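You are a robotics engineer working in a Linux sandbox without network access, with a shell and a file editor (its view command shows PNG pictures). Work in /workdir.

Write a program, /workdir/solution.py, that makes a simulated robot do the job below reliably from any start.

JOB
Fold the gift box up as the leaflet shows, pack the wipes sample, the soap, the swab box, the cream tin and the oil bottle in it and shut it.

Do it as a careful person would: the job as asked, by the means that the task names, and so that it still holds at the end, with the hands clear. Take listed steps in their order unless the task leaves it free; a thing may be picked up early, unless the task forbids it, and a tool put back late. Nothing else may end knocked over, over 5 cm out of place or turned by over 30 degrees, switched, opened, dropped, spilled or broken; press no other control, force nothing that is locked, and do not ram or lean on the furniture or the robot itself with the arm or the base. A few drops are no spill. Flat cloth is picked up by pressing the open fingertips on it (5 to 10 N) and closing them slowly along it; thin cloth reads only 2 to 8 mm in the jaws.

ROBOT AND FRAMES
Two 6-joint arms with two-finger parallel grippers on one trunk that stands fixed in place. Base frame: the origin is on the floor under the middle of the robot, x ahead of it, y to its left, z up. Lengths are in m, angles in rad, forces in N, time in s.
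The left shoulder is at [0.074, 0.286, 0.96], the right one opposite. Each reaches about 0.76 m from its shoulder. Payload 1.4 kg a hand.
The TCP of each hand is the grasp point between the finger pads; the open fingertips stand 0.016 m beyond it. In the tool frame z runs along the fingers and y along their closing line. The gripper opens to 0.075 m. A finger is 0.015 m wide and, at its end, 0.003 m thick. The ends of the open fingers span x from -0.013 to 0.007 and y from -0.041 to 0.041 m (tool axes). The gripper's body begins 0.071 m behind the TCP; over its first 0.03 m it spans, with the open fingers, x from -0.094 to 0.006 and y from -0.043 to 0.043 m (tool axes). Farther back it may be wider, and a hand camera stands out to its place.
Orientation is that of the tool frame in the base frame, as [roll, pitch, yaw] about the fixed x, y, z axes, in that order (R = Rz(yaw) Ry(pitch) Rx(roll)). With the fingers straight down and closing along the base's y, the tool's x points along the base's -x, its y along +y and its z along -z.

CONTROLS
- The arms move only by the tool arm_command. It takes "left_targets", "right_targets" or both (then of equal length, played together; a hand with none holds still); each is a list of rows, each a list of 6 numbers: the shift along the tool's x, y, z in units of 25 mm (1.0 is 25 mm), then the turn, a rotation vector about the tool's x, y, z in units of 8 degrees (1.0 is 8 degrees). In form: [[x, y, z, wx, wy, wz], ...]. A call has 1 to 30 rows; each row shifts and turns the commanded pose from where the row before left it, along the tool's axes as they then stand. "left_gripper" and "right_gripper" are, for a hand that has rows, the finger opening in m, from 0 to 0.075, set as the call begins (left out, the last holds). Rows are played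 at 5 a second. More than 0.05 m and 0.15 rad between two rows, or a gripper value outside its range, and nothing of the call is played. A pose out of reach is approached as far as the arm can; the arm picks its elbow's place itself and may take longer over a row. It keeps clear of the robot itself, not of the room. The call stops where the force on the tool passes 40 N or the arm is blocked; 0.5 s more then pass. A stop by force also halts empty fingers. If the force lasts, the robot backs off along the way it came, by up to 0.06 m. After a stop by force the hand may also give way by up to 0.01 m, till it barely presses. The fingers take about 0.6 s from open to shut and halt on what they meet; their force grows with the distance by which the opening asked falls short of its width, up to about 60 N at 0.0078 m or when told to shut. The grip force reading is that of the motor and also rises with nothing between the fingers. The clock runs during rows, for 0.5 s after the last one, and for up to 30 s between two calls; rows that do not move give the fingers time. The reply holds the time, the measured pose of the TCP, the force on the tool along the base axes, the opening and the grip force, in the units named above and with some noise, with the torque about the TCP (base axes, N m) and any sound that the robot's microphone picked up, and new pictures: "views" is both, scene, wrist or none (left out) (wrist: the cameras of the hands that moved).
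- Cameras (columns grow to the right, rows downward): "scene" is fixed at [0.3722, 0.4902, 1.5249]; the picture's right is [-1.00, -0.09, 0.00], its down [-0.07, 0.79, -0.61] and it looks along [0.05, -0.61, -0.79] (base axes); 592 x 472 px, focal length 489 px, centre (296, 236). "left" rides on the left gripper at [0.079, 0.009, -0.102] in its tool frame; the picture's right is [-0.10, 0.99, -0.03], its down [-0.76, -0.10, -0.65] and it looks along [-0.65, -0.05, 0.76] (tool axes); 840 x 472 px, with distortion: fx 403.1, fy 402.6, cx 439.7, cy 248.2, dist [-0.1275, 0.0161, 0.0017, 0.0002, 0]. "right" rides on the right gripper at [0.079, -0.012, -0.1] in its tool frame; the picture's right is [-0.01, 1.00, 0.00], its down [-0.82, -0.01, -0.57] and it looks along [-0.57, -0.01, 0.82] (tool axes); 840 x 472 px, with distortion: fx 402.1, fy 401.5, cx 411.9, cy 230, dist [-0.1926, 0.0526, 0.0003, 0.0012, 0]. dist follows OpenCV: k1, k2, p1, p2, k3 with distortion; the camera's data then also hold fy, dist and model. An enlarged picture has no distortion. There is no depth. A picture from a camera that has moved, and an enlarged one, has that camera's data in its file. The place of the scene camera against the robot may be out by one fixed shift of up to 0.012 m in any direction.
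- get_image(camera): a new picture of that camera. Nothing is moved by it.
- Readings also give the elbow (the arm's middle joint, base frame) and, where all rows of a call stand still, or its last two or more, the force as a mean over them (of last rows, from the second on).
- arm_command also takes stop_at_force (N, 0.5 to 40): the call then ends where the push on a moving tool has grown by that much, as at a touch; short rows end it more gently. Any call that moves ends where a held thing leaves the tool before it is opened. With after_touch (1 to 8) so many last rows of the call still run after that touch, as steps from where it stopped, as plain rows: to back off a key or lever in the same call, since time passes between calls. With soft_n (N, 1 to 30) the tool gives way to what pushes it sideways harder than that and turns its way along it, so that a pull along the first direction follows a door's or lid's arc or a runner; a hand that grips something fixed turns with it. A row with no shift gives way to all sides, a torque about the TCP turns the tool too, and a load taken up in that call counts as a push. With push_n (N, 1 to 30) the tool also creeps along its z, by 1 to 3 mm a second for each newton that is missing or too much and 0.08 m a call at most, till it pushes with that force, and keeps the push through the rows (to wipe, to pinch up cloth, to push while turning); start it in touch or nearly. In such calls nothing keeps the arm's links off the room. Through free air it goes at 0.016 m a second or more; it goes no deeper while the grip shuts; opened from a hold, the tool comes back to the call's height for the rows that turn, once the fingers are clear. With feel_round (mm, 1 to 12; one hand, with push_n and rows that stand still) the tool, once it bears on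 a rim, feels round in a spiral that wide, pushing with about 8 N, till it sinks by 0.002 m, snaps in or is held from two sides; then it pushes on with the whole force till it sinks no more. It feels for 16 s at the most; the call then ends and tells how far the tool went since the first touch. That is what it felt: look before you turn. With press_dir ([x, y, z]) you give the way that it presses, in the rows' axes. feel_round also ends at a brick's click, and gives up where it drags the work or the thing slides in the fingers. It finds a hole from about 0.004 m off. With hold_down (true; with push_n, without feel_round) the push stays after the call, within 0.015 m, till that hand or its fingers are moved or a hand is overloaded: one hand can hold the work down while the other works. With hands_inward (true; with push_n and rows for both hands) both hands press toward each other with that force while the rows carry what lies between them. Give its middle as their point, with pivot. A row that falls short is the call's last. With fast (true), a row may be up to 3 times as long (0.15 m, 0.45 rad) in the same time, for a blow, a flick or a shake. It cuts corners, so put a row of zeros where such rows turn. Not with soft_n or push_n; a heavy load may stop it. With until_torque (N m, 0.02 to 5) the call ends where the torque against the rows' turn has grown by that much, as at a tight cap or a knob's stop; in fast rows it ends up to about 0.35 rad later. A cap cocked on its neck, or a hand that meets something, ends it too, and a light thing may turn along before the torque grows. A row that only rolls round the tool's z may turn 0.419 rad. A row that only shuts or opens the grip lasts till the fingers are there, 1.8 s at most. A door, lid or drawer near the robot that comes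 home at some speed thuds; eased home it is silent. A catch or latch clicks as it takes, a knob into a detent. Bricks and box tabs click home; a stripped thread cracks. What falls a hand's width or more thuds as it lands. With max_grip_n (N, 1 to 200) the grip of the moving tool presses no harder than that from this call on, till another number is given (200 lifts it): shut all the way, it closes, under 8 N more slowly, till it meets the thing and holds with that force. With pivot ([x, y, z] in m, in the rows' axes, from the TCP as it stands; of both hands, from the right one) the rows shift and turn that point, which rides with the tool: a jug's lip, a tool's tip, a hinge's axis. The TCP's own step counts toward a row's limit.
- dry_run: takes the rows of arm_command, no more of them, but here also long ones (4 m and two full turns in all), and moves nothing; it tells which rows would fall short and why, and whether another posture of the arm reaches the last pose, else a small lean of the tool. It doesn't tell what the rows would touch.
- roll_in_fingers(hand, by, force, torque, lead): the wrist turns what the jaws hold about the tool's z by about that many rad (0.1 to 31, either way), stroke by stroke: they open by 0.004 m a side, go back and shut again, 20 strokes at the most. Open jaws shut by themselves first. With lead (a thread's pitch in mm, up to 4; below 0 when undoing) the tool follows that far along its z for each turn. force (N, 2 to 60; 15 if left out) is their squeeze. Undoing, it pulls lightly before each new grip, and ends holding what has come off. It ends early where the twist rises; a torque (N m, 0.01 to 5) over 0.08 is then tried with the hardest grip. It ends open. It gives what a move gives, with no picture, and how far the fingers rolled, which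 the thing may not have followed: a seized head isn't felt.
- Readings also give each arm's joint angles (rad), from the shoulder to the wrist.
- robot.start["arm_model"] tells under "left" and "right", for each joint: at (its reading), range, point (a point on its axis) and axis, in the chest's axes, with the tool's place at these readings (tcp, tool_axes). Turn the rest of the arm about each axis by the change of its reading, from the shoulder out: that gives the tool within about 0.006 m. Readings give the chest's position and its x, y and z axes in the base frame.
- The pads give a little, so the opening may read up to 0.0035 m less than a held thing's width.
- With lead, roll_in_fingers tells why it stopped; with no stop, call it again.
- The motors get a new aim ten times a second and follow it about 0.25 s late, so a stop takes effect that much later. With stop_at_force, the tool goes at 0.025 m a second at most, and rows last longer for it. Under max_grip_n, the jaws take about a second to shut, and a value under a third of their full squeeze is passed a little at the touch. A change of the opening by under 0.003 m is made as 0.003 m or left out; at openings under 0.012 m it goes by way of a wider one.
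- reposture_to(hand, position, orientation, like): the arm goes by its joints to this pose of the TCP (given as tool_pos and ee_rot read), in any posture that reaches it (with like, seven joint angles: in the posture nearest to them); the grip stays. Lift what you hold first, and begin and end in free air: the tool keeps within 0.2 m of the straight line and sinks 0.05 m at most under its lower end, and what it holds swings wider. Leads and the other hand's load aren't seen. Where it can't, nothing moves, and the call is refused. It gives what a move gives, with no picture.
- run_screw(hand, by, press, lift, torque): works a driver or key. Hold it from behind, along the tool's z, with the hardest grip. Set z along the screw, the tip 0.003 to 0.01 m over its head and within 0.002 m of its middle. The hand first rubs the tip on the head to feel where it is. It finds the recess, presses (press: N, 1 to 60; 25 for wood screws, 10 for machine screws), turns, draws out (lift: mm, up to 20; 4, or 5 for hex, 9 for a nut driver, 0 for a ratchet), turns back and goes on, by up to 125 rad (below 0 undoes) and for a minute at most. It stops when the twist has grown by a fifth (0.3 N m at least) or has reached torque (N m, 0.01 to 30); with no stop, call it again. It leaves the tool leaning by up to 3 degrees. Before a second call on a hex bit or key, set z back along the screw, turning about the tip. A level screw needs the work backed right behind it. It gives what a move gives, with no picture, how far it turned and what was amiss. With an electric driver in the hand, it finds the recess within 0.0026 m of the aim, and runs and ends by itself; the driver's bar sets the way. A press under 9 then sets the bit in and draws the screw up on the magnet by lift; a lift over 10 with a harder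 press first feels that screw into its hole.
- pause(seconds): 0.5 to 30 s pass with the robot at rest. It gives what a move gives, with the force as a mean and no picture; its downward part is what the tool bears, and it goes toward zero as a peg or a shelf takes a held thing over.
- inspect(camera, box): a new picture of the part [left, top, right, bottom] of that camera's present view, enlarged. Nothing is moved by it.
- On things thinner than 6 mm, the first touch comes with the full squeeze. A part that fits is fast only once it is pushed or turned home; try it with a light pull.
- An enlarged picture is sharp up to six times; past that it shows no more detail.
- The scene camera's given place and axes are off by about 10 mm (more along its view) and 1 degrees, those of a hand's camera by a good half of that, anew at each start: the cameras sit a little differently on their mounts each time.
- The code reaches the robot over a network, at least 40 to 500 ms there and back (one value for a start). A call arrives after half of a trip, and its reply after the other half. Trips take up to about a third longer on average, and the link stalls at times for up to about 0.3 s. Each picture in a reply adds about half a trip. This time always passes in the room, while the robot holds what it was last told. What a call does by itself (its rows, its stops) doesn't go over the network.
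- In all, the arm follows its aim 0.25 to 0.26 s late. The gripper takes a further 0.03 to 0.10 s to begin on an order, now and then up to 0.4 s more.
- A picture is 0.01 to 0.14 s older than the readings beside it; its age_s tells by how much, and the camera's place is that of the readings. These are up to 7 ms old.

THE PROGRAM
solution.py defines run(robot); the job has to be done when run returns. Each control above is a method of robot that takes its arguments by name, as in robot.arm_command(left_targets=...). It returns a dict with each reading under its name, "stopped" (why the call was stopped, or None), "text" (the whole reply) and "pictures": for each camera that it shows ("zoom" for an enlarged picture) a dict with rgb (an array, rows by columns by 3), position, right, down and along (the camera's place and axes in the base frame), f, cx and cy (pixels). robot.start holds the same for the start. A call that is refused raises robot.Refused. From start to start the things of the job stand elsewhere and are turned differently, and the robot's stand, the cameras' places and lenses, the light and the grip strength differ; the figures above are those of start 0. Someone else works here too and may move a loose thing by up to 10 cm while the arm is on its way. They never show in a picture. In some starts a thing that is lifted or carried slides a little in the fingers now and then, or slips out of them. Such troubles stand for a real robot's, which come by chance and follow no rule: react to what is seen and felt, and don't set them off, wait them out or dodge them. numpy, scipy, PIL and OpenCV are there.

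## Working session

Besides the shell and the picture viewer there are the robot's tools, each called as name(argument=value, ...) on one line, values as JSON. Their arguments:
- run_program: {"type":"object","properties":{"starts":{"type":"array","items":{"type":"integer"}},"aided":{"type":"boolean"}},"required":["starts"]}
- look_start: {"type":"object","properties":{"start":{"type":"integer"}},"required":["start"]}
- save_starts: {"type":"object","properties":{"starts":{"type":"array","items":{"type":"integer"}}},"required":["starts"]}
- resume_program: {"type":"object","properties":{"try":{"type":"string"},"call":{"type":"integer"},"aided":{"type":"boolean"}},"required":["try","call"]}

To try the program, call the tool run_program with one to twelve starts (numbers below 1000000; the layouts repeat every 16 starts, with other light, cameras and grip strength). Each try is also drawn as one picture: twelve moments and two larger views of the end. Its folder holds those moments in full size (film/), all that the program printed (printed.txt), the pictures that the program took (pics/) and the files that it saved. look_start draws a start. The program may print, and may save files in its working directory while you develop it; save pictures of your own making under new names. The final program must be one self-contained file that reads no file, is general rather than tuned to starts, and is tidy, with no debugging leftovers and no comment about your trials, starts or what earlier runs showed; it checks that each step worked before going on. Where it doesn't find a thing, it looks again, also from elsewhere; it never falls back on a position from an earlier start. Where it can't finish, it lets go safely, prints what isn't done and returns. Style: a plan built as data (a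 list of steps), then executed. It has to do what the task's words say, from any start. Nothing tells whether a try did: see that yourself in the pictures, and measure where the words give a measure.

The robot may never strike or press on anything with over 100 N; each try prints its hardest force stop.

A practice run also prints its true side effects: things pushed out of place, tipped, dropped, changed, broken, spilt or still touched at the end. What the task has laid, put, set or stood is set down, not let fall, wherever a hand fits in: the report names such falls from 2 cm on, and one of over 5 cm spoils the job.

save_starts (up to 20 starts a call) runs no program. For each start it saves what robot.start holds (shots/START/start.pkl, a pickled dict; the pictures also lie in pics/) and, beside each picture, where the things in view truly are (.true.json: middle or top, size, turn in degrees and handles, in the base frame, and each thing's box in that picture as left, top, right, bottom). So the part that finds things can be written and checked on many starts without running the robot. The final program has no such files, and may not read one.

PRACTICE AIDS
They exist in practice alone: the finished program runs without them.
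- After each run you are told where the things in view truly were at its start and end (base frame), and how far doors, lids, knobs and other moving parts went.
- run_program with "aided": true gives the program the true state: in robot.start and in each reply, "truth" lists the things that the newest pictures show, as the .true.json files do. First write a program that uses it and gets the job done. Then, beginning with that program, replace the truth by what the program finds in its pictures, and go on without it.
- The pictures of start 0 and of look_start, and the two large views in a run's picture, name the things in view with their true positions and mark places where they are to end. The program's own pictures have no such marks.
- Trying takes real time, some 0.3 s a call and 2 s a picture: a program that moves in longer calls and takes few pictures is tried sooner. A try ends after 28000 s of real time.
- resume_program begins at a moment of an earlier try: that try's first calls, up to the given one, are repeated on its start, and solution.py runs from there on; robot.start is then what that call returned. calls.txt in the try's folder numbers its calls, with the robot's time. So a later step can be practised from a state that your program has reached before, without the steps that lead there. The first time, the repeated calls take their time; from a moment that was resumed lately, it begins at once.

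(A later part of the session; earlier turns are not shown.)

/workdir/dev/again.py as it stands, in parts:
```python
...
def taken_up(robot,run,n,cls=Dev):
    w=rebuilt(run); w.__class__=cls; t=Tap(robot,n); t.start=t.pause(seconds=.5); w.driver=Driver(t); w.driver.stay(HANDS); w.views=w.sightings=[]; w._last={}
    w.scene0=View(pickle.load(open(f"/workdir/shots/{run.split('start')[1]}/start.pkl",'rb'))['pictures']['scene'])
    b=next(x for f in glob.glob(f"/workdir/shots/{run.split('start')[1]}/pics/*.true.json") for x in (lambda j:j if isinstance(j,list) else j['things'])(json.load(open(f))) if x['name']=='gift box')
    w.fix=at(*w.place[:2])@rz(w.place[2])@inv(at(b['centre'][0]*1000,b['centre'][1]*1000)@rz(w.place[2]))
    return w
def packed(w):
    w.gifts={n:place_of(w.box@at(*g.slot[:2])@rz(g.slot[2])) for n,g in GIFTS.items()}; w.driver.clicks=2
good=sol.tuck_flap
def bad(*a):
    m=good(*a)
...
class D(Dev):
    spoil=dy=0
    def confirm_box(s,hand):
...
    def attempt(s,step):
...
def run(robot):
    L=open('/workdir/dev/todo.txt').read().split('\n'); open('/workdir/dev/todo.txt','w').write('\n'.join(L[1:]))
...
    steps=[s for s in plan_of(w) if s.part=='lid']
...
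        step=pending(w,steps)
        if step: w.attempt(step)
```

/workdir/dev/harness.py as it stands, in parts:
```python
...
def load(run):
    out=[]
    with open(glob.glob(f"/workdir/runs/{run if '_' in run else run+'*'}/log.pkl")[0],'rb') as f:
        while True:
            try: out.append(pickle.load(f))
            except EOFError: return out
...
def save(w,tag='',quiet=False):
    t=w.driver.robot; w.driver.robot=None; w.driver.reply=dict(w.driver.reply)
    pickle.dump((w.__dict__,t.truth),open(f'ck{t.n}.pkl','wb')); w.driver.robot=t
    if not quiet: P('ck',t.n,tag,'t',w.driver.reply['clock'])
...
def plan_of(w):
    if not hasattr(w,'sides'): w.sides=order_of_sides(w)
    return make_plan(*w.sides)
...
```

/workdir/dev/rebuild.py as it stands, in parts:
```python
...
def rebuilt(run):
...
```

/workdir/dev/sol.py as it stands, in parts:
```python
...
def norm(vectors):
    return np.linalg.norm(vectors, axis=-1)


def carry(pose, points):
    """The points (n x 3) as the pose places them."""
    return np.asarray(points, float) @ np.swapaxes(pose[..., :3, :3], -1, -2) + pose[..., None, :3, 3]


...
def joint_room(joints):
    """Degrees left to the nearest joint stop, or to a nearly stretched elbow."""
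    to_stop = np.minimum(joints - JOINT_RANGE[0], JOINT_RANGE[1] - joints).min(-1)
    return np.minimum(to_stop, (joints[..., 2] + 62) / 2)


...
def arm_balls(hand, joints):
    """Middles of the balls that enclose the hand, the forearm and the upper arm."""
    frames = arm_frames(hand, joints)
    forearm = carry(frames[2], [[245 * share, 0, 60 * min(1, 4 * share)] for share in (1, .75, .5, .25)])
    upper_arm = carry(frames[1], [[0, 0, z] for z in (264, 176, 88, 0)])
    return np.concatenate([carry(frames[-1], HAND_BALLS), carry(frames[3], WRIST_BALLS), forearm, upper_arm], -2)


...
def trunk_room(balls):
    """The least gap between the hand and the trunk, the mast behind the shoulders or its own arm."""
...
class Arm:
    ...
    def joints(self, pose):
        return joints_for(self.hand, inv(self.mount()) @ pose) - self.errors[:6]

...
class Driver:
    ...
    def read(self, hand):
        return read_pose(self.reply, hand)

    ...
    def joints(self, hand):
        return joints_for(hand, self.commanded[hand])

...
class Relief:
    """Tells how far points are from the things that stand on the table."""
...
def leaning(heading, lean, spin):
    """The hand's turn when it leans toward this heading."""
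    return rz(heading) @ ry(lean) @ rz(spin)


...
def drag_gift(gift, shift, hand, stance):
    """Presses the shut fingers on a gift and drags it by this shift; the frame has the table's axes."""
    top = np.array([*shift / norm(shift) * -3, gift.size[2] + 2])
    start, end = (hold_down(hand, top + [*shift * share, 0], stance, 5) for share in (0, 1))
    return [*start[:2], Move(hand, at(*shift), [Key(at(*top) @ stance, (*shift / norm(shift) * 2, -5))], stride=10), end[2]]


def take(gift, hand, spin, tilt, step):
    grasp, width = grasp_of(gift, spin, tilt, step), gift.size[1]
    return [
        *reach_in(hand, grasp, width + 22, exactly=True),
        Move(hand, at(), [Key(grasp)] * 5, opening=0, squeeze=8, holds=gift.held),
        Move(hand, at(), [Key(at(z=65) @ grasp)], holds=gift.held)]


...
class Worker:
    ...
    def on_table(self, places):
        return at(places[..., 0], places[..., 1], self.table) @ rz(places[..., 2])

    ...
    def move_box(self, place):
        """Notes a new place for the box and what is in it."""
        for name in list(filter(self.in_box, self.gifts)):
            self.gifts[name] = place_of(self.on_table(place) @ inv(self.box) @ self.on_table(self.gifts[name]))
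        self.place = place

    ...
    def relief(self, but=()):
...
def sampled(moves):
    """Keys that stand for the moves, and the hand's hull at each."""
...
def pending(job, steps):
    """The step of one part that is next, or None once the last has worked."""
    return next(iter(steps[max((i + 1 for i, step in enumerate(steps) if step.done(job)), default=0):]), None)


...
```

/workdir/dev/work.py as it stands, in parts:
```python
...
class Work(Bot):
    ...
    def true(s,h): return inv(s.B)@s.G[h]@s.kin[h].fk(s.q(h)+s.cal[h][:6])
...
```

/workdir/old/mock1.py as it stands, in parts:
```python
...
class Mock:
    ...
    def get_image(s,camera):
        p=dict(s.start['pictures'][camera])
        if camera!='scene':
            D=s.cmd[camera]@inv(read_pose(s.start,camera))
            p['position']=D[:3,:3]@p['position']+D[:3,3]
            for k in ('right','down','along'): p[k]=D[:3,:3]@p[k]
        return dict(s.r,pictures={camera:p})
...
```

```bash
cd /workdir && python - <<'E'
s=open('dev/again.py').read()
s=s[:s.index('def run(robot)')]+'''good=sol.tuck_flap
def bad(*a):
    m=good(*a)
    return m[:3]+[replace(x,frame=at(0,-65,30),exactly=False) for x in m[3:]]
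class D(Dev):
    spoil=dy=0
    def confirm_box(s,hand):
        super().confirm_box(hand); s.move_box(s.place+np.r_[s.box[:2,1]*s.dy,0])
    def close_in(s,moves,frame):
        if not s.spoil: super().close_in(moves,frame)
    def attempt(s,step):
        sol.tuck_flap=bad if s.spoil else good; super().attempt(step); s.spoil=max(0,s.spoil-int(s.angles['lid']>20))
def run(robot):
    L=open('/workdir/dev/todo.txt').read().split('\\n'); open('/workdir/dev/todo.txt','w').write('\\n'.join(L[1:]))
    spoil,dy,dz,tries=map(int,L[0].split()); P('#',L[0])
    w=taken_up(robot,'115_start168',947,D); w.place,w.angles=pickle.load(open('/tmp/s168.pkl','rb')); packed(w); w.sides=HANDS
    w.driver.robot.get_image(camera='scene'); save(w); w.spoil,w.dy=spoil,dy; w.table+=dz
    steps=[s for s in plan_of(w) if s.part=='lid']
    for _ in range(tries):
        step=pending(w,steps)
        if step: w.attempt(step)
'''
open('dev/again.py','w').write(s)
E
printf "0 0 0 1\n" > dev/todo.txt; cp dev/again.py solution.py; ls /tmp/s168.pkl
```

```text
/tmp/s168.pkl
```

resume_program(try="115_start168", call=947, aided=true)

```text
start 168: the program ran to its end; ended at 2558 s after 48 calls; force stops 0; side effects: none; picture: runs/118_start168/film.png
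truly, at the start (base frame, m): gift box middle [0.485, 0.191, 0.745], turned 108.0 degrees; wipes sample middle [0.638, -0.014, 0.755], turned 174.0 degrees; gift box inside top [0.484, 0.19, 0.747], turned 108.0 degrees; soap middle [0.504, -0.229, 0.754], turned 45.0 degrees; swab box middle [0.553, -0.115, 0.753], turned 104.0 degrees; cream tin middle [0.461, -0.123, 0.753], turned -162.0 degrees; oil bottle middle [0.354, -0.14, 0.753], turned 111.0 degrees; gift box lid middle [0.325, 0.139, 0.745], turned to 0.1 degrees (shut 90.0, open 0.0); gift box left lid wing middle [0.363, 0.011, 0.745], turned to 0.0 degrees (shut 90.0, open 0.0); gift box lid flap middle [0.252, 0.116, 0.745], turned to -0.0 degrees (shut 90.0, open 0.0); gift box back wall middle [0.403, 0.164, 0.745], turned to -0.0 degrees (shut 90.0, open 0.0); gift box left back ear middle [0.447, 0.027, 0.745], turned to 0.0 degrees (shut 90.0, open 0.0); gift box right lid wing middle [0.282, 0.266, 0.745], turned to 0.0 degrees (shut 90.0, open 0.0); gift box left side middle [0.529, 0.053, 0.745], turned to -0.0 degrees (shut 90.0, open 0.0); gift box right back ear middle [0.359, 0.301, 0.745], turned to 0.0 degrees (shut 90.0, open 0.0); gift box right side middle [0.441, 0.328, 0.745], turned to -0.0 degrees (shut 90.0, open 0.0)
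truly, at the end (base frame, m): gift box middle [0.382, 0.007, 0.745], turned -22.0 degrees; gift box inside top [0.382, 0.008, 0.747], turned -22.0 degrees; gift box wall top middle [0.359, -0.05, 0.79], turned to 86.4 degrees (shut 90.0, open 0.0); gift box front wall middle [0.357, -0.053, 0.768], turned to 89.4 degrees (shut 90.0, open 0.0); gift box inner wall middle [0.36, -0.046, 0.769], turned to 92.7 degrees (shut 90.0, open 0.0); gift box right side middle [0.494, -0.039, 0.768], turned to 89.9 degrees (shut 90.0, open 0.0); gift box right lid wing middle [0.49, -0.032, 0.77], turned to 96.2 degrees (shut 90.0, open 0.0); gift box lid middle [0.385, 0.013, 0.787], turned to 95.7 degrees (shut 90.0, open 0.0); gift box right back ear middle [0.494, 0.027, 0.768], turned to 89.4 degrees (shut 90.0, open 0.0); gift box back wall middle [0.407, 0.067, 0.768], turned to 87.4 degrees (shut 90.0, open 0.0); gift box left front ear middle [0.273, -0.014, 0.768], turned to 89.6 degrees (shut 90.0, open 0.0); gift box left lid wing middle [0.277, 0.056, 0.77], turned to 95.8 degrees (shut 90.0, open 0.0); gift box left side middle [0.269, 0.053, 0.768], turned to 89.8 degrees (shut 90.0, open 0.0); tub nozzle middle [0.41, 0.501, 0.757], turned -54.0 degrees; tub nozzle middle [0.636, 0.56, 0.757], turned -42.0 degrees; wipes roll middle [0.501, 0.643, 0.785], turned -64.0 degrees
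truly, parts that move: gift box lid turns from 90 (shut) to 0 (open) degrees: 0.1 at the start, 0.1 to 95.8 on the way, 95.7 at the end; gift box left lid wing turns from 90 (shut) to 0 (open) degrees: 0 at the start, 0 to 96.3 on the way, 95.8 at the end; gift box lid flap turns from 90 (shut) to 0 (open) degrees: -0 at the start, -0 to 115.3 on the way, 83.8 at the end; gift box back wall turns from 90 (shut) to 0 (open) degrees: -0 at the start, -0 to 90.6 on the way, 87.4 at the end; gift box left back ear turns from 90 (shut) to 0 (open) degrees: 0 at the start, 0 to 92.7 on the way, 89.5 at the end; gift box right lid wing turns from 90 (shut) to 0 (open) degrees: 0 at the start, 0 to 96.8 on the way, 96.2 at the end; gift box left side turns from 90 (shut) to 0 (open) degrees: -0 at the start, -0 to 89.8 on the way, 89.8 at the end; gift box right back ear turns from 90 (shut) to 0 (open) degrees: 0 at the start, 0 to 90.7 on the way, 89.4 at the end
```

```bash
cd /workdir; python dev/shutgeo.py 118_start168 | cut -c1-150; dev/cl 118; grep way runs/118*/out.txt
```

```text
118_start168
959 3 bw91 lid59 flap62 tip[-70,89] | r[-51,49] r41 touch r35 pen41.6 | lidfinger r64 pen-1.0 back r32 pen-4.9
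960 4 bw91 lid59 flap62 tip[-70,88] | r[-98,97] r55 touch r99 pen100.5 | lidfinger r64 pen-1.2 back r31 pen-4.6
961   bw91 lid59 flap62 tip[-70,88] | r[-94,66] r68 touch r35 pen-23.0 | lidfinger r64 pen-1.1 back r31 pen-4.6
962   bw91 lid61 flap62 tip[-71,85] | r[-93,66] r64 touch r36 pen-20.7 | lidfinger r63 pen-1.4 back r30 pen-4.4
963   bw91 lid61 flap62 tip[-71,84] | r[-93,66] r64 touch r35 pen-21.0 | lidfinger r63 pen-1.6 back r30 pen-4.5
964   bw91 lid61 flap62 tip[-71,84] | r[-93,66] r64 touch r35 pen-21.0 | lidfinger r63 pen-1.5 back r30 pen-4.5
965 5 bw90 lid61 flap62 tip[-71,85] | r[-92,66] r64 touch r36 pen-20.8 | lidfinger r63 pen-1.4 back r30 pen-4.9
966 6 bw90 lid61 flap74 tip[-66,79] | r[-70,60] r52 touch r36 pen-0.3 | lidfinger r63 pen-1.2 back r30 pen-4.9
967 7 bw90 lid60 flap80 tip[-64,77] | r[-68,58] r53 touch r36 pen-0.1 | lidfinger r63 pen-0.7 back r30 pen-4.5
968   bw90 lid61 flap110 tip[-47,68] | r[-46,50] r54 touch r36 pen1.4 | lidfinger r65 pen-1.2 back r31 pen-2.1
969   bw90 lid60 flap110 tip[-46,69] | r[-45,50] r54 touch r35 pen1.2 | lidfinger r65 pen-1.1 back r31 pen-2.7
970   bw90 lid59 flap112 tip[-45,71] | r[-44,52] r54 touch r35 pen1.2 | lidfinger r65 pen-0.7 back r32 pen-3.4
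971   bw90 lid59 flap113 tip[-44,71] | r[-43,52] r54 touch r35 pen1.3 | lidfinger r65 pen-0.7 back r32 pen-3.4
972 8 bw90 lid58 flap115 tip[-42,72] | r[-41,54] r54 touch r35 pen1.4 | lidfinger r65 pen-0.4 back r32 pen-3.5
973   bw91 lid74 flap114 tip[-46,43] | r[-46,40] r39 touch r36 pen2.2 | lidfinger r65 pen-0.6 back r26 pen-3.4
974   bw91 lid78 flap113 tip[-47,35] | r[-48,43] r28 touch r26 pen2.5 | lidfinger r64 pen-0.7 back r22 pen-2.2
975   bw90 lid80 flap112 tip[-47,32] | r[-49,46] r22 touch r20 pen2.4 | lidfinger r64 pen-0.6 back r20 pen-2.4
976   bw90 lid80 flap112 tip[-47,32] | r[-50,46] r22 touch r20 pen2.1 | lidfinger r64 pen-0.7 back r20 pen-2.6
977 9 bw89 lid82 flap111 tip[-46,30] | r[-49,44] r22 touch r20 pen2.4 | lidfinger r64 pen-0.9 back r20 pen-2.8
978 10 bw87 lid95 flap85 tip[-55,6] | r[-88,124] r-81 touch r99 pen100.5 | lidfinger r61 pen-1.1 back r11 pen-7.4
982 11 bw88 lid96 flap84 tip[-55,4] | r[-88,125] r-83 touch r99 pen100.5 | lidfinger r62 pen0.5 back r19 pen-10.7 S 951-995 lid shut [391,7,-22] bw=86
# 0 0 0 1
6 r d[1,-4,1] F[-2,2,0] flap=74
7 l d[-3,-1,-1] F[2,-3,-3] flap=80
7 r d[1,-4,2] F[-1,4,1]
8 l d[-2,-1,2] F[2,-5,-6] lid=58 flap=115 [379,6,745,-23,0]
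8 r d[3,1,0] F[-4,4,2]
S 951-995 lid shut [391,7,-22] bw=86 lid=97
  way left [0,257,81] z [-3,7,7] y [-10,-2,-2] q [7,69,-49,85,-45,31]
```

```bash
cd /workdir; printf "0 -6 3 1\n0 6 -3 1\n1 -4 0 3\n" > dev/todo.txt; mkdir -p /tmp/mk && cp dev/*.py /tmp/mk/ && cd /tmp/mk && (nohup python /workdir/dev/mock.py $(cat /tmp/mocklist) > /tmp/mock_a.txt 2>&1 &) ; sleep 1
```

```text
(no output)
```

resume_program(try="115_start168", call=947, aided=true)

```text
start 168: the program ran to its end; ended at 2572 s after 57 calls; force stops 0; side effects: none; picture: runs/119_start168/film.png
truly, at the start (base frame, m): gift box middle [0.485, 0.191, 0.745], turned 108.0 degrees; wipes sample middle [0.638, -0.014, 0.755], turned 174.0 degrees; gift box inside top [0.484, 0.19, 0.747], turned 108.0 degrees; soap middle [0.504, -0.229, 0.754], turned 45.0 degrees; swab box middle [0.553, -0.115, 0.753], turned 104.0 degrees; cream tin middle [0.461, -0.123, 0.753], turned -162.0 degrees; oil bottle middle [0.354, -0.14, 0.753], turned 111.0 degrees; gift box lid middle [0.325, 0.139, 0.745], turned to 0.1 degrees (shut 90.0, open 0.0); gift box left lid wing middle [0.363, 0.011, 0.745], turned to 0.0 degrees (shut 90.0, open 0.0); gift box lid flap middle [0.252, 0.116, 0.745], turned to -0.0 degrees (shut 90.0, open 0.0); gift box back wall middle [0.403, 0.164, 0.745], turned to -0.0 degrees (shut 90.0, open 0.0); gift box left back ear middle [0.447, 0.027, 0.745], turned to 0.0 degrees (shut 90.0, open 0.0); gift box right lid wing middle [0.282, 0.266, 0.745], turned to 0.0 degrees (shut 90.0, open 0.0); gift box left side middle [0.529, 0.053, 0.745], turned to -0.0 degrees (shut 90.0, open 0.0); gift box right back ear middle [0.359, 0.301, 0.745],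 turned to 0.0 degrees (shut 90.0, open 0.0); gift box right side middle [0.441, 0.328, 0.745], turned to -0.0 degrees (shut 90.0, open 0.0)
truly, at the end (base frame, m): gift box middle [0.379, 0.014, 0.745], turned -16.0 degrees; gift box inside top [0.379, 0.016, 0.747], turned -16.0 degrees; gift box wall top middle [0.362, -0.045, 0.79], turned to 87.9 degrees (shut 90.0, open 0.0); gift box lid middle [0.381, 0.021, 0.787], turned to 95.5 degrees (shut 90.0, open 0.0); gift box front wall middle [0.362, -0.048, 0.768], turned to 89.5 degrees (shut 90.0, open 0.0); gift box left lid wing middle [0.269, 0.05, 0.77], turned to 96.1 degrees (shut 90.0, open 0.0); gift box inner wall middle [0.363, -0.041, 0.768], turned to 92.6 degrees (shut 90.0, open 0.0); gift box left side middle [0.262, 0.047, 0.768], turned to 89.7 degrees (shut 90.0, open 0.0); gift box lid flap middle [0.364, -0.037, 0.766], turned to 82.4 degrees (shut 90.0, open 0.0); gift box back wall middle [0.396, 0.077, 0.768], turned to 87.4 degrees (shut 90.0, open 0.0); gift box right side middle [0.496, -0.018, 0.768], turned to 90.2 degrees (shut 90.0, open 0.0); gift box right lid wing middle [0.491, -0.012, 0.771], turned to 97.6 degrees (shut 90.0, open 0.0)
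truly, parts that move: gift box lid turns from 90 (shut) to 0 (open) degrees: 0.1 at the start, 0.1 to 95.5 on the way, 95.5 at the end; gift box left lid wing turns from 90 (shut) to 0 (open) degrees: 0 at the start, 0 to 96.3 on the way, 96.1 at the end; gift box lid flap turns from 90 (shut) to 0 (open) degrees: -0 at the start, -0 to 111.8 on the way, 82.4 at the end; gift box back wall turns from 90 (shut) to 0 (open) degrees: -0 at the start, -0 to 90.6 on the way, 87.4 at the end; gift box left back ear turns from 90 (shut) to 0 (open) degrees: 0 at the start, 0 to 92.7 on the way, 89.4 at the end; gift box right lid wing turns from 90 (shut) to 0 (open) degrees: 0 at the start, 0 to 97.6 on the way, 97.6 at the end; gift box left side turns from 90 (shut) to 0 (open) degrees: -0 at the start, -0 to 89.7 on the way, 89.7 at the end; gift box right back ear turns from 90 (shut) to 0 (open) degrees: 0 at the start, 0 to 90.2 on the way, 89.4 at the end
```

resume_program(try="115_start168", call=947, aided=true)

```text
start 168: the program ran to its end; ended at 2559 s after 48 calls; force stops 0; side effects: none; picture: runs/120_start168/film.png
truly, at the start (base frame, m): gift box middle [0.485, 0.191, 0.745], turned 108.0 degrees; wipes sample middle [0.638, -0.014, 0.755], turned 174.0 degrees; gift box inside top [0.484, 0.19, 0.747], turned 108.0 degrees; soap middle [0.504, -0.229, 0.754], turned 45.0 degrees; swab box middle [0.553, -0.115, 0.753], turned 104.0 degrees; cream tin middle [0.461, -0.123, 0.753], turned -162.0 degrees; oil bottle middle [0.354, -0.14, 0.753], turned 111.0 degrees; gift box lid middle [0.325, 0.139, 0.745], turned to 0.1 degrees (shut 90.0, open 0.0); gift box left lid wing middle [0.363, 0.011, 0.745],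 turned to 0.0 degrees (shut 90.0, open 0.0); gift box lid flap middle [0.252, 0.116, 0.745], turned to -0.0 degrees (shut 90.0, open 0.0); gift box back wall middle [0.403, 0.164, 0.745], turned to -0.0 degrees (shut 90.0, open 0.0); gift box left back ear middle [0.447, 0.027, 0.745], turned to 0.0 degrees (shut 90.0, open 0.0); gift box right lid wing middle [0.282, 0.266, 0.745], turned to 0.0 degrees (shut 90.0, open 0.0); gift box left side middle [0.529, 0.053, 0.745], turned to -0.0 degrees (shut 90.0, open 0.0); gift box right back ear middle [0.359, 0.301, 0.745], turned to 0.0 degrees (shut 90.0, open 0.0); gift box right side middle [0.441, 0.328, 0.745], turned to -0.0 degrees (shut 90.0, open 0.0)
truly, at the end (base frame, m): gift box middle [0.381, 0.006, 0.745], turned -22.0 degrees; gift box inside top [0.381, 0.008, 0.747], turned -22.0 degrees; gift box wall top middle [0.357, -0.05, 0.791], turned to 85.7 degrees (shut 90.0, open 0.0); gift box front wall middle [0.356, -0.053, 0.768], turned to 89.4 degrees (shut 90.0, open 0.0); gift box inner wall middle [0.359, -0.047, 0.769], turned to 93.3 degrees (shut 90.0, open 0.0); gift box right side middle [0.493, -0.04, 0.768], turned to 89.9 degrees (shut 90.0, open 0.0); gift box right lid wing middle [0.489, -0.032, 0.771], turned to 96.8 degrees (shut 90.0, open 0.0); gift box lid middle [0.383, 0.013, 0.787], turned to 95.4 degrees (shut 90.0, open 0.0); gift box right back ear middle [0.492, 0.026, 0.768], turned to 90.4 degrees (shut 90.0, open 0.0); gift box back wall middle [0.405, 0.067, 0.768], turned to 87.5 degrees (shut 90.0, open 0.0); gift box left front ear middle [0.271, -0.015, 0.768], turned to 89.6 degrees (shut 90.0, open 0.0); gift box left side middle [0.268, 0.052, 0.768],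 turned to 89.9 degrees (shut 90.0, open 0.0); tub nozzle middle [0.41, 0.501, 0.757], turned -54.0 degrees; tub nozzle middle [0.636, 0.56, 0.757], turned -42.0 degrees; wipes roll middle [0.501, 0.643, 0.785], turned -64.0 degrees; wipes roll middle [0.446, 0.675, 0.785], turned -127.0 degrees
truly, parts that move: gift box lid turns from 90 (shut) to 0 (open) degrees: 0.1 at the start, 0.1 to 95.4 on the way, 95.4 at the end; gift box left lid wing turns from 90 (shut) to 0 (open) degrees: 0 at the start, 0 to 96.3 on the way, 96.3 at the end; gift box lid flap turns from 90 (shut) to 0 (open) degrees: -0 at the start, -0 to 116 on the way, 84.2 at the end; gift box back wall turns from 90 (shut) to 0 (open) degrees: -0 at the start, -0 to 90.6 on the way, 87.5 at the end; gift box left back ear turns from 90 (shut) to 0 (open) degrees: 0 at the start, 0 to 93.1 on the way, 90.4 at the end; gift box right lid wing turns from 90 (shut) to 0 (open) degrees: 0 at the start, 0 to 96.8 on the way, 96.8 at the end; gift box left side turns from 90 (shut) to 0 (open) degrees: -0 at the start, -0 to 89.9 on the way, 89.9 at the end; gift box right back ear turns from 90 (shut) to 0 (open) degrees: 0 at the start, 0 to 91.2 on the way, 90.4 at the end
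```

resume_program(try="115_start168", call=947, aided=true)

```text
start 168: the program ran to its end; ended at 2718 s after 84 calls; force stops 0; side effects: none; picture: runs/121_start168/film.png
truly, at the start (base frame, m): gift box middle [0.485, 0.191, 0.745], turned 108.0 degrees; wipes sample middle [0.638, -0.014, 0.755], turned 174.0 degrees; gift box inside top [0.484, 0.19, 0.747], turned 108.0 degrees; soap middle [0.504, -0.229, 0.754], turned 45.0 degrees; swab box middle [0.553, -0.115, 0.753], turned 104.0 degrees; cream tin middle [0.461, -0.123, 0.753], turned -162.0 degrees; oil bottle middle [0.354, -0.14, 0.753], turned 111.0 degrees; gift box lid middle [0.325, 0.139, 0.745], turned to 0.1 degrees (shut 90.0, open 0.0); gift box left lid wing middle [0.363, 0.011, 0.745], turned to 0.0 degrees (shut 90.0, open 0.0); gift box lid flap middle [0.252, 0.116, 0.745], turned to -0.0 degrees (shut 90.0, open 0.0); gift box back wall middle [0.403, 0.164, 0.745], turned to -0.0 degrees (shut 90.0, open 0.0); gift box left back ear middle [0.447, 0.027, 0.745], turned to 0.0 degrees (shut 90.0, open 0.0); gift box right lid wing middle [0.282, 0.266, 0.745], turned to 0.0 degrees (shut 90.0, open 0.0); gift box left side middle [0.529, 0.053, 0.745], turned to -0.0 degrees (shut 90.0, open 0.0); gift box right back ear middle [0.359, 0.301, 0.745], turned to 0.0 degrees (shut 90.0, open 0.0); gift box right side middle [0.441, 0.328, 0.745], turned to -0.0 degrees (shut 90.0, open 0.0)
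truly, at the end (base frame, m): gift box middle [0.345, -0.013, 0.745], turned -9.0 degrees; gift box inside top [0.345, -0.011, 0.747], turned -9.0 degrees; gift box lid middle [0.346, -0.006, 0.787], turned to 95.8 degrees (shut 90.0, open 0.0); gift box left lid wing middle [0.231, 0.012, 0.77], turned to 94.3 degrees (shut 90.0, open 0.0); gift box back wall middle [0.355, 0.052, 0.768], turned to 87.4 degrees (shut 90.0, open 0.0); gift box left side middle [0.225, 0.007, 0.768], turned to 89.8 degrees (shut 90.0, open 0.0); gift box right lid wing middle [0.459, -0.026, 0.77], turned to 95.8 degrees (shut 90.0, open 0.0); gift box right side middle [0.465, -0.032, 0.768], turned to 89.9 degrees (shut 90.0, open 0.0); gift box right front ear middle [0.427, -0.088, 0.768], turned to 89.6 degrees (shut 90.0, open 0.0); gift box wall top middle [0.335, -0.073, 0.79], turned to 86.2 degrees (shut 90.0, open 0.0); gift box left front ear middle [0.243, -0.057, 0.768], turned to 89.6 degrees (shut 90.0, open 0.0); gift box right back ear middle [0.45, 0.032, 0.768], turned to 89.4 degrees (shut 90.0, open 0.0); gift box inner wall middle [0.335, -0.069, 0.769], turned to 92.9 degrees (shut 90.0, open 0.0); gift box lid flap middle [0.336, -0.064, 0.765], turned to 83.8 degrees (shut 90.0, open 0.0); gift box front wall middle [0.334, -0.076, 0.768], turned to 89.4 degrees (shut 90.0, open 0.0)
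truly, parts that move: gift box lid turns from 90 (shut) to 0 (open) degrees: 0.1 at the start, 0.1 to 95.8 on the way, 95.8 at the end; gift box left lid wing turns from 90 (shut) to 0 (open) degrees: 0 at the start, 0 to 96.3 on the way, 94.3 at the end; gift box lid flap turns from 90 (shut) to 0 (open) degrees: -0 at the start, -0 to 107.1 on the way, 83.8 at the end; gift box back wall turns from 90 (shut) to 0 (open) degrees: -0 at the start, -0 to 90.6 on the way, 87.4 at the end; gift box left back ear turns from 90 (shut) to 0 (open) degrees: 0 at the start, 0 to 92.8 on the way, 89.4 at the end; gift box right lid wing turns from 90 (shut) to 0 (open) degrees: 0 at the start, 0 to 96.8 on the way, 95.8 at the end; gift box left side turns from 90 (shut) to 0 (open) degrees: -0 at the start, -0 to 89.8 on the way, 89.8 at the end; gift box right back ear turns from 90 (shut) to 0 (open) degrees: 0 at the start, 0 to 90.4 on the way, 89.4 at the end
```

```bash
cd /workdir; for r in 119 120 121; do grep "^[#ST]" runs/$r*/out.txt; python dev/shutgeo.py ${r}_start168 | grep -v "^[0-9]*   " | cut -c1-125; done; sed 's/.*|oil b/|oil b/' /tmp/mock_a.txt | cut -c1-200
```

```text
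# 0 -6 3 1
S 951-1004 lid shut [389,14,-16] bw=86 lid=99 flap=49 ls=92
119_start168
974 3 bw91 lid61 flap62 tip[-71,83] | r[-57,50] r43 touch r99 pen100.5 | lidfinger r68 pen-1.6 back r32 pen-0.6
975 4 bw91 lid62 flap62 tip[-72,83] | r[-105,100] r54 touch r99 pen100.5 | lidfinger r68 pen-1.5 back r32 pen-0.2
980 5 bw90 lid60 flap62 tip[-70,88] | r[-93,70] r65 touch r35 pen-25.2 | lidfinger r66 pen-2.3 back r34 pen-4.3
981 6 bw90 lid60 flap73 tip[-66,82] | r[-69,65] r50 touch r36 pen-0.5 | lidfinger r66 pen-2.3 back r34 pen-4.2
982 7 bw90 lid59 flap79 tip[-63,80] | r[-66,63] r51 touch r36 pen-0.3 | lidfinger r68 pen-1.0 back r34 pen-2.4
987 8 bw89 lid59 flap112 tip[-43,74] | r[-41,57] r53 touch r36 pen1.6 | lidfinger r68 pen-1.0 back r35 pen-2.5
992 9 bw87 lid86 flap91 tip[-56,25] | r[-52,52] r9 touch r9 pen3.2 | lidfinger r67 pen-1.5 back r19 pen-0.9
993 10 bw87 lid88 flap90 tip[-56,23] | r[-95,127] r-64 touch r99 pen100.5 | lidfinger r66 pen-0.6 back r18 pen-3.1
997 11 bw87 lid89 flap90 tip[-56,20] | r[-95,127] r-68 touch r99 pen100.5 | lidfinger r66 pen0.5 back r28 pen-7.0 S 951-1004 
# 0 6 -3 1
S 951-995 lid shut [390,7,-22] bw=87 lid=96
120_start168
959 3 bw91 lid57 flap62 tip[-68,93] | r[-46,50] r39 touch r36 pen48.7 | lidfinger r61 pen-0.7 back r31 pen-7.6
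960 4 bw91 lid58 flap62 tip[-69,92] | r[-94,94] r57 touch r99 pen100.5 | lidfinger r61 pen-0.9 back r31 pen-7.2
965 5 bw90 lid62 flap62 tip[-72,81] | r[-88,64] r59 touch r36 pen-14.6 | lidfinger r58 pen-2.3 back r27 pen-8.6
966 6 bw90 lid62 flap78 tip[-65,75] | r[-69,57] r53 touch r35 pen-0.1 | lidfinger r58 pen-1.9 back r27 pen-8.6
967 7 bw90 lid62 flap86 tip[-61,72] | r[-65,55] r53 touch r36 pen0.3 | lidfinger r60 pen-1.5 back r28 pen-6.7
972 8 bw88 lid64 flap112 tip[-44,66] | r[-43,49] r53 touch r36 pen1.7 | lidfinger r63 pen-0.7 back r28 pen-4.2
977 9 bw91 lid73 flap115 tip[-46,44] | r[-44,39] r41 touch r36 pen2.3 | lidfinger r61 pen-0.1 back r24 pen-5.8
978 10 bw88 lid95 flap84 tip[-56,5] | r[-89,122] r-79 touch r99 pen100.5 | lidfinger r59 pen-0.5 back r8 pen-8.5
982 11 bw90 lid93 flap87 tip[-56,4] | r[-90,122] r-81 touch r99 pen100.5 | lidfinger r59 pen1.0 back r17 pen-12.3 S 951-995 l
# 1 -4 0 3
S 951-995 lid shut [356,-9,-8] bw=52 lid=51 flap=50 FAILED
S 995-1031 lid shut [358,-13,-9] bw=87 lid=96 flap=88
121_start168
959 3 bw91 lid60 flap62 tip[-70,87] | r[-52,49] r41 touch r35 pen40.1 | lidfinger r65 pen-1.0 back r32 pen-3.1
960 4 bw91 lid60 flap62 tip[-71,87] | r[-99,98] r54 touch r99 pen100.5 | lidfinger r64 pen-1.5 back r31 pen-3.8
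961 5 bw91 lid60 flap62 tip[-71,86] | r[-161,94] r108 touch r99 pen100.5 | lidfinger r64 pen-1.6 back r31 pen-3.8
962 6 bw91 lid60 flap62 tip[-71,86] | r[-128,92] r81 touch r34 pen-80.5 | lidfinger r64 pen-1.5 back r31 pen-3.8
963 7 bw91 lid62 flap62 tip[-72,81] | r[-116,91] r67 touch r35 pen-60.7 | lidfinger r65 pen-1.7 back r30 pen-2.0
964 8 bw91 lid63 flap62 tip[-72,80] | r[-80,90] r36 touch r35 pen-11.3 | lidfinger r64 pen-1.7 back r28 pen-2.1
965 9 bw91 lid83 flap49 tip[-81,37] | r[-93,81] r15 touch r13 pen-38.2 | lidfinger r64 pen-1.8 back r19 pen-2.7
966 10 bw90 lid84 flap46 tip[-82,37] | r[-160,142] r28 touch r26 pen-128.8 | lidfinger r62 pen-0.7 back r18 pen-4.6
970 11 bw91 lid87 flap21 tip[-89,43] | r[-160,142] r73 touch r99 pen100.5 | lidfinger r62 pen0.5 back r25 pen-9.3 S 951-995 l
1002 3 bw90 lid63 flap48 tip[-76,87] | r[-55,51] r30 touch r35 pen44.8 | lidfinger r68 pen-0.4 back r29 pen0.9
1003 4 bw90 lid64 flap45 tip[-76,88] | r[-107,98] r61 touch r99 pen100.5 | lidfinger r68 pen-1.0 back r29 pen0.7
1007 5 bw87 lid66 flap45 tip[-73,91] | r[-97,73] r65 touch r35 pen-34.6 | lidfinger r68 pen-1.3 back r31 pen-1.0
1008 6 bw84 lid69 flap65 tip[-65,80] | r[-68,64] r48 touch r36 pen0.5 | lidfinger r69 pen-1.0 back r32 pen-0.2
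1009 7 bw84 lid69 flap74 tip[-61,77] | r[-64,60] r49 touch r36 pen0.9 | lidfinger r70 pen-0.4 back r32 pen1.0
1014 8 bw83 lid67 flap107 tip[-42,71] | r[-41,54] r52 touch r36 pen1.5 | lidfinger r71 pen-0.2 back r33 pen1.0
1019 9 bw89 lid70 flap106 tip[-50,53] | r[-47,42] r47 touch r36 pen1.9 | lidfinger r69 pen0.8 back r30 pen0.2
1020 10 bw87 lid96 flap84 tip[-55,4] | r[-94,124] r-82 touch r99 pen100.5 | lidfinger r61 pen0.3 back r8 pen-8.0
1024 11 bw87 lid96 flap84 tip[-55,4] | r[-94,124] r-81 touch r99 pen100.5 | lidfinger r62 pen1.5 back r19 pen-11.5 S 995-1031
|oil b|lid>[413,71,143]None 84s 259
|oil b>[327,245,-121]>[330,191,-125]|lid>[351,144,-149]>[357,143,-156]None 125s 294
|oil b|lid>[413,47,9]None 81s 294
|oil b>[309,233,-116]|lid>[345,152,-153]None 99s 305
|oil b|lid>[379,137,-154]None 95s 305
|oil b>[359,171,-130]|lid>[346,179,-157]None 122s 332
|oil b|lid>[386,76,-13]None 66s 332
|oil b|lid>[354,58,-14]None 83s 332
|oil b|lid>[420,20,-13]None 105s 332
|oil b|lid>[347,40,-17]None 93s 332
```

```bash
cd /workdir; grep -v "^  *$" runs/115_start169/printed.txt | tail -32 | uniq -c | cut -c1-120; cd dev; cat > /tmp/t169.py <<'E'
import sys; sys.path.insert(0,'/workdir/dev')
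from rebuild import *
w=rebuilt('115_start169'); print(w.place,w.table,w.gifts,{n:g.size for n,g in GIFTS.items()})
name='soap'; gift=GIFTS[name]; frame=w.on_table(w.gifts[name]); relief=Relief(w.table,w.fixed)
def parts(moves,frame):
    hand,(keys,hulls)=moves[0].hand,sampled(moves)
    j=w.arms[hand].joints(frame@np.array([k.pose for k in keys])); b=arm_balls(hand,j)
    return np.array([joint_room(j).min()-3,trunk_room(b).min()/2-5,relief.gap(carry(frame,hulls.reshape(-1,3))).min()/2-2,relief.gap(b[:,OF_FOREARM]).min()/2-25]),j[-1]
R=[]
for g in product(HANDS,(0,180),range(-66,67,11),(0,-15,15,-25,25,-35,35)):
    p,j=parts(take(gift,*g),frame); R.append((p.min(),g,p,j))
for r in sorted(R,key=lambda r:-r[0])[:8]: print(r)
x,y,_=w.gifts[name]; shift=np.array([370-x,250*np.sign(y)-y]); shift*=min(1,110/norm(shift)); R=[]
for g in product(HANDS,range(0,360,20),(15,30,40,52,60),ALL_SPINS):
    p,j=parts(drag_gift(gift,shift,g[0],leaning(*g[1:])),at(x,y,w.table)); R.append((p.min(),g,p,j))
for r in sorted(R,key=lambda r:-r[0])[:10]: print(r)
E
python /tmp/t169.py
```

```text
      1 front wall: tuck the inner wall in
      1 flap: start the fold of the back wall, which lifts the lid off the table
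      1 flap: fold it in
      1 left wing: start its fold
      1 left wing: crease it
      1 right wing: start its fold
      1 right wing: crease it
      1 back wall: push it up
      1 wipes sample: pack it
      1 soap: pack it
      1   trouble: the soap cannot be got at
      1 soap: pack it
      1   trouble: the soap cannot be got at
      1 soap: pack it
      1   trouble: the soap cannot be got at
      1 soap: pack it
      1   trouble: the soap cannot be got at
      1 soap: pack it
      1   trouble: the soap cannot be got at
      1 soap: pack it
      1   trouble: the soap cannot be got at
      1 soap: pack it
      1   trouble: the soap cannot be got at
      1 soap: pack it
      1   trouble: the soap cannot be got at
      1 soap: pack it
      1   trouble: the soap cannot be got at
      1 soap: pack it
      1   trouble: the soap cannot be got at
      1 soap: pack it
      1   trouble: the soap cannot be got at
      1 Giving up: the step does not work. Not done: soap, swab box, cream tin, oil bottle, wipes sample, lid.
[425.3  97.9  71.8] 747.2577987601986 {'wipes sample': array([ 505.3, -163.6, -120. ]), 'soap': array([ 183.8, -235.6,  -96. ]), 'swab box': array([ 430.3, -179.1,  -90. ]), 'oil bottle': array([ 333.8, -134.1,   75. ]), 'cream tin': array([228.3, -36.1,   0. ])} {'wipes sample': (72, 52, 22), 'soap': (60, 40, 20), 'swab box': (70, 34, 18), 'cream tin': (48, 48, 18), 'oil bottle': (76, 34, 18)}
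(np.float64(-8.578698271428365), ('right', 0, 0, 35), array([15.8, -8.6, 38. , 15. ]), array([ 2.5, 14.3, 44.5, 64.4,  6.1, 99.2]))
(np.float64(-8.718341496424642), ('right', 0, 11, 35), array([ 8.8, -8.7, 38. , 15. ]), array([ 11. ,  15.9,  41. ,  68.1,   0.2, 106.1]))
(np.float64(-8.998427041017933), ('right', 0, 22, 35), array([ 1.4, -9. , 38. , 15. ]), array([ 19.1,  19.2,  37.2,  72.3,  -5.3, 112.7]))
(np.float64(-9.174614251114107), ('right', 180, 44, -35), array([13.8, -9.2, 38. , 15. ]), array([-10.9,  15.4,  47.9,  63.6,  42.4, -93.1]))
(np.float64(-9.201230632443043), ('right', 180, 33, -35), array([22.9, -9.2, 38. , 15. ]), array([ -2.1,  12.9,  46.2,  62.1,  36.4, -83.9]))
(np.float64(-9.37587779691168), ('right', 180, 22, -35), array([23.3, -9.4, 38. , 15. ]), array([  6.5,  12.8,  43.9,  61.7,  30. , -76.1]))
(np.float64(-9.398130972442218), ('right', 0, 33, 35), array([-5.4, -9.4, 38. , 15. ]), array([ 26.5,  23.9,  33.3,  76.9, -10.4, 118.9]))
(np.float64(-9.692330654140804), ('right', 180, 11, -35), array([22.7, -9.7, 38. , 15. ]), array([ 14.9,  14.7,  41.1,  62.3,  23.4, -69.4]))
(np.float64(3.354744708564155), ('right', 0, 30, 90), array([ 5.3,  3.4, 38. , 15. ]), array([ 7.8, 46.3, -7.2, 79.7,  5.3,  8.9]))
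(np.float64(1.399773859942357), ('right', 0, 15, 90), array([22.5,  1.4, 38. , 15. ]), array([ 9.2, 27.2, 14.3, 62.5,  3.7, 11.1]))
(np.float64(-1.3190428785732138), ('right', 20, 30, 90), array([ 4.6, -1.3, 38. , 15. ]), array([16.1, 46.8, -8.1, 80.4, -0.6, -1.3]))
(np.float64(-1.5755739832989661), ('right', 340, 30, 90), array([ 9. , -1.6, 38. , 15. ]), array([-0.3, 43.1, -1.4, 76. , 11. , 19.4]))
(np.float64(-1.9834654010674768), ('left', 80, 30, 0), array([ 5.5, -2. , 38. , 15. ]), array([-55.5,  56.5, -33.3,  42.7, -19.3, -50.4]))
(np.float64(-2.237158502692637), ('right', 340, 15, 90), array([24.7, -2.2, 38. , 15. ]), array([ 3.1, 24.8, 17.8, 60.3,  7.1, 24.6]))
(np.float64(-2.4969479669169914), ('right', 340, 40, 90), array([-2.5, -1.3, 38. , 15. ]), array([ -1.8,  55.9, -15.8,  87.5,  12.9,  16.3]))
(np.float64(-2.891597386745559), ('right', 80, 30, 0), array([19.3, -2.9, 38. , 15. ]), array([ 30.3,  30.2,  13.7,  65.7, -21. ,  46.5]))
(np.float64(-3.0147548845494896), ('right', 300, 30, 180), array([22.5, -3. , 38. , 15. ]), array([ -5.8,  27.9,  17.4,  62.5,  25.2, -37.6]))
(np.float64(-3.777573041224926), ('right', 80, 15, 0), array([24.4, -3.8, 38. , 15. ]), array([ 21.5,  17. ,  25.5,  54.6, -11.4,  34.6]))
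```

View /workdir/runs/115_start169/film.png

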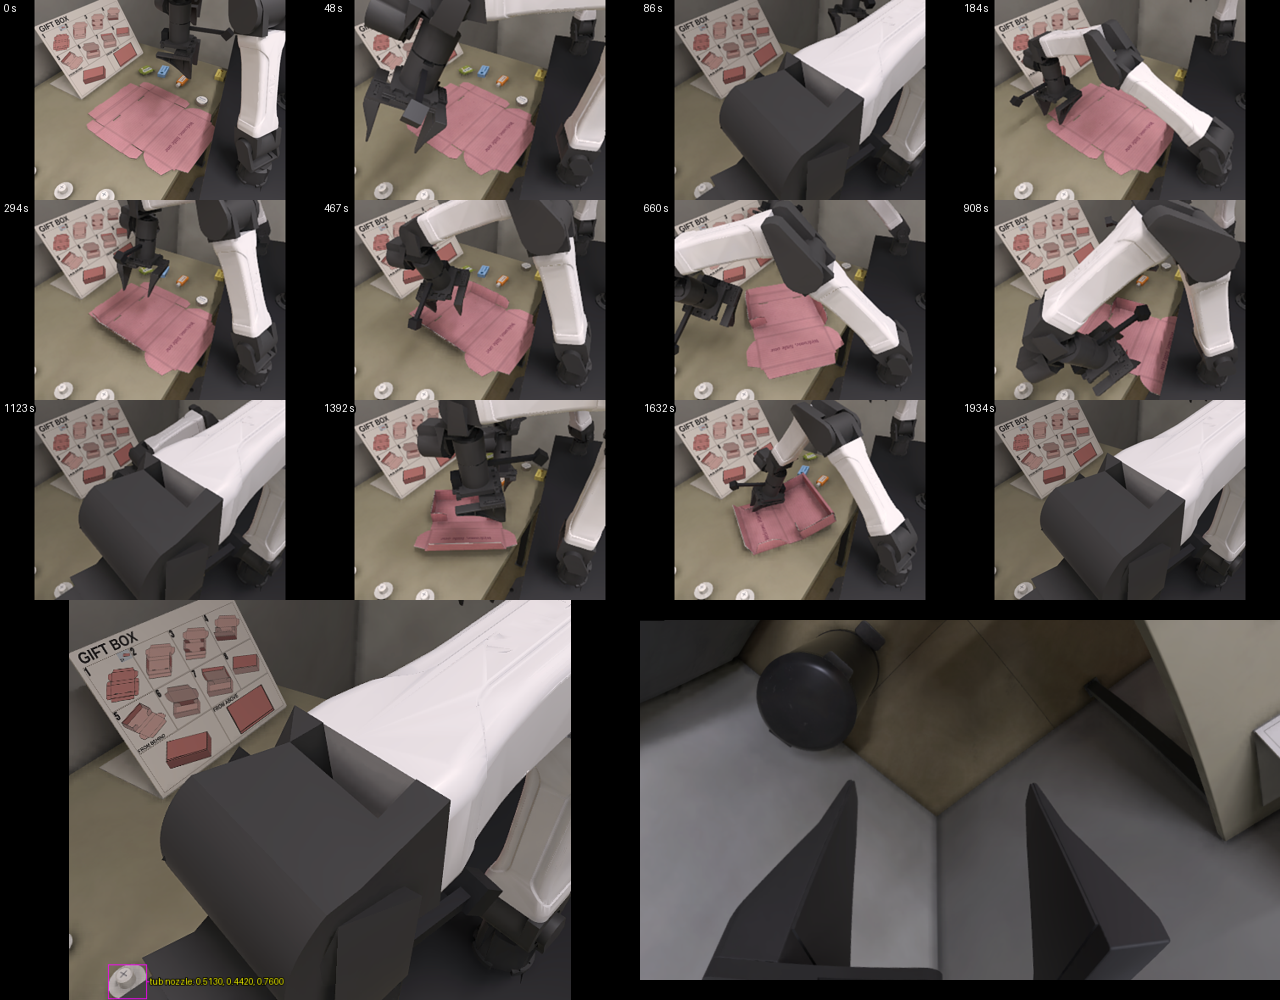

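```bash
cd /workdir && cat > /tmp/gp.py <<'E'
import glob,json,numpy as np,collections
G=('wipes sample','soap','swab box','cream tin','oil bottle'); D=collections.defaultdict(dict)
for f in glob.glob('/workdir/shots/*/pics/*.true.json'):
    s=int(f.split('/')[3]); j=json.load(open(f)); j=j if isinstance(j,list) else j['things']
    for t in j:
        if t['name'] in G: D[s][t['name']]=(int(t['centre'][0]*1000),int(t['centre'][1]*1000),int(t['yaw']))
if __name__=='__main__':
  for L in range(16):
    S=[s for s in D if s%16==L]; P=np.array([p for s in S for p in D[s].values()])
    if len(P): print(L,len(S),len(P),'x',P[:,0].min(),P[:,0].max(),'y',P[:,1].min(),P[:,1].max(),sorted(tuple(map(int,p)) for p in P)[:3])
E
python /tmp/gp.py; ls shots | wc -l; cat /tmp/mock_a.txt | sed 's/.*|oil b/|oil b/' | tail -8; grep -c "trouble\|LOST" /tmp/mock_a.txt
```

```text
0 3 15 x 337 572 y -357 -136 [(337, -270, 70), (337, -270, 70), (337, -270, 70)]
1 2 10 x 298 557 y -203 -33 [(298, -200, -76), (298, -200, -76), (330, -33, -72)]
2 1 5 x 250 508 y -94 49 [(250, -24, 168), (303, -94, 102), (339, 49, -179)]
3 1 5 x 258 474 y -170 -60 [(258, -60, 62), (320, -143, 86), (362, -76, -20)]
4 2 10 x 346 553 y -85 61 [(346, 50, 135), (346, 50, 135), (393, -85, 21)]
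5 1 5 x 253 509 y -131 87 [(253, -49, 116), (396, 87, 14), (413, -49, -55)]
6 1 5 x 345 597 y -166 -12 [(345, -120, 113), (416, -80, 53), (496, -166, 112)]
7 1 5 x 286 592 y -239 -21 [(286, -206, 82), (323, -95, 174), (348, -21, 66)]
8 2 10 x 354 638 y -229 -14 [(354, -140, 111), (354, -140, 111), (461, -123, -162)]
9 5 25 x 187 610 y -242 247 [(187, -232, -96), (188, 140, -153), (188, 140, -153)]
10 1 5 x 249 510 y -256 -168 [(249, -230, -76), (275, -168, 165), (340, -230, -90)]
11 1 5 x 269 539 y -197 61 [(269, -135, -178), (271, 61, -46), (370, -156, -147)]
12 1 5 x 276 464 y -214 36 [(276, -136, -108), (353, -214, -71), (360, 36, 110)]
13 2 10 x 268 565 y -170 100 [(268, -93, -177), (268, -93, -177), (328, -170, 130)]
14 1 5 x 265 520 y -173 -25 [(265, -75, -137), (303, -173, 9), (384, -34, -158)]
15 1 5 x 283 599 y -211 -20 [(283, -92, -160), (389, -20, 103), (428, -211, 97)]
26
|oil b>[309,233,-116]|lid>[345,152,-153]None 99s 305
|oil b|lid>[379,137,-154]None 95s 305
|oil b>[359,171,-130]|lid>[346,179,-157]None 122s 332
|oil b|lid>[386,76,-13]None 66s 332
|oil b|lid>[354,58,-14]None 83s 332
|oil b|lid>[420,20,-13]None 105s 332
|oil b|lid>[347,40,-17]None 93s 332
|oil b|lidNone 68s 360
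0
```

save_starts(starts=[1001,1017,1033,1049,1065,1081,1097,1113,1129,1145,1161,1177])

```text
shots/1001: start.pkl, pics/000_scene.true.json, pics/000_right.true.json, pics/000_left.true.json
shots/1017: start.pkl, pics/000_scene.true.json, pics/000_right.true.json, pics/000_left.true.json
shots/1033: start.pkl, pics/000_scene.true.json, pics/000_right.true.json, pics/000_left.true.json
shots/1049: start.pkl, pics/000_scene.true.json, pics/000_right.true.json, pics/000_left.true.json
shots/1065: start.pkl, pics/000_scene.true.json, pics/000_right.true.json, pics/000_left.true.json
shots/1081: start.pkl, pics/000_scene.true.json, pics/000_right.true.json, pics/000_left.true.json
shots/1097: start.pkl, pics/000_scene.true.json, pics/000_right.true.json, pics/000_left.true.json
shots/1113: start.pkl, pics/000_scene.true.json, pics/000_right.true.json, pics/000_left.true.json
shots/1129: start.pkl, pics/000_scene.true.json, pics/000_right.true.json, pics/000_left.true.json
shots/1145: start.pkl, pics/000_scene.true.json, pics/000_right.true.json, pics/000_left.true.json
shots/1161: start.pkl, pics/000_scene.true.json, pics/000_right.true.json, pics/000_left.true.json
shots/1177: start.pkl, pics/000_scene.true.json, pics/000_right.true.json, pics/000_left.true.json
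```

```bash
cd /tmp && python - <<'E'
from gp import *
for s in sorted(D):
    if s%16==9: print(s,[D[s].get(g) for g in G])
E
```

```text
9 [(474, 247, 104), (296, -32, -51), (433, 181, 135), (188, 140, -153), (333, 145, 121)]
25 [(610, 37, 104), (432, -242, -51), (569, -29, 135), (324, -70, -153), (469, -65, 121)]
41 [(474, 247, 104), (296, -32, -51), (433, 181, 135), (188, 140, -153), (333, 145, 121)]
57 [(474, 247, 104), (296, -32, -51), (433, 181, 135), (188, 140, -153), (333, 145, 121)]
169 [(510, -160, 59), (187, -232, -96), (434, -178, 90), (232, -34, 162), (338, -133, 76)]
1001 [(474, 247, 104), (296, -32, -51), (433, 181, 135), (188, 140, -153), (333, 145, 121)]
1017 [(474, 247, 104), (296, -32, -51), (433, 181, 135), (188, 140, -153), (333, 145, 121)]
1033 [(474, 247, 104), (296, -32, -51), (433, 181, 135), (188, 140, -153), (333, 145, 121)]
1049 [(474, 247, 104), (296, -32, -51), (433, 181, 135), (188, 140, -153), (333, 145, 121)]
1065 [(610, 37, 104), (432, -242, -51), (569, -29, 135), (324, -70, -153), (469, -65, 121)]
1081 [(610, 37, 104), (432, -242, -51), (569, -29, 135), (324, -70, -153), (469, -65, 121)]
1097 [(474, 247, 104), (296, -32, -51), (433, 181, 135), (188, 140, -153), (333, 145, 121)]
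1113 [(510, -160, 59), (187, -232, -96), (434, -178, 90), (232, -34, 162), (338, -133, 76)]
1129 [(474, 247, 104), (296, -32, -51), (433, 181, 135), (188, 140, -153), (333, 145, 121)]
1145 [(510, -160, 59), (187, -232, -96), (434, -178, 90), (232, -34, 162), (338, -133, 76)]
1161 [(474, 247, 104), (296, -32, -51), (433, 181, 135), (188, 140, -153), (333, 145, 121)]
1177 [(474, 247, 104), (296, -32, -51), (433, 181, 135), (188, 140, -153), (333, 145, 121)]
```

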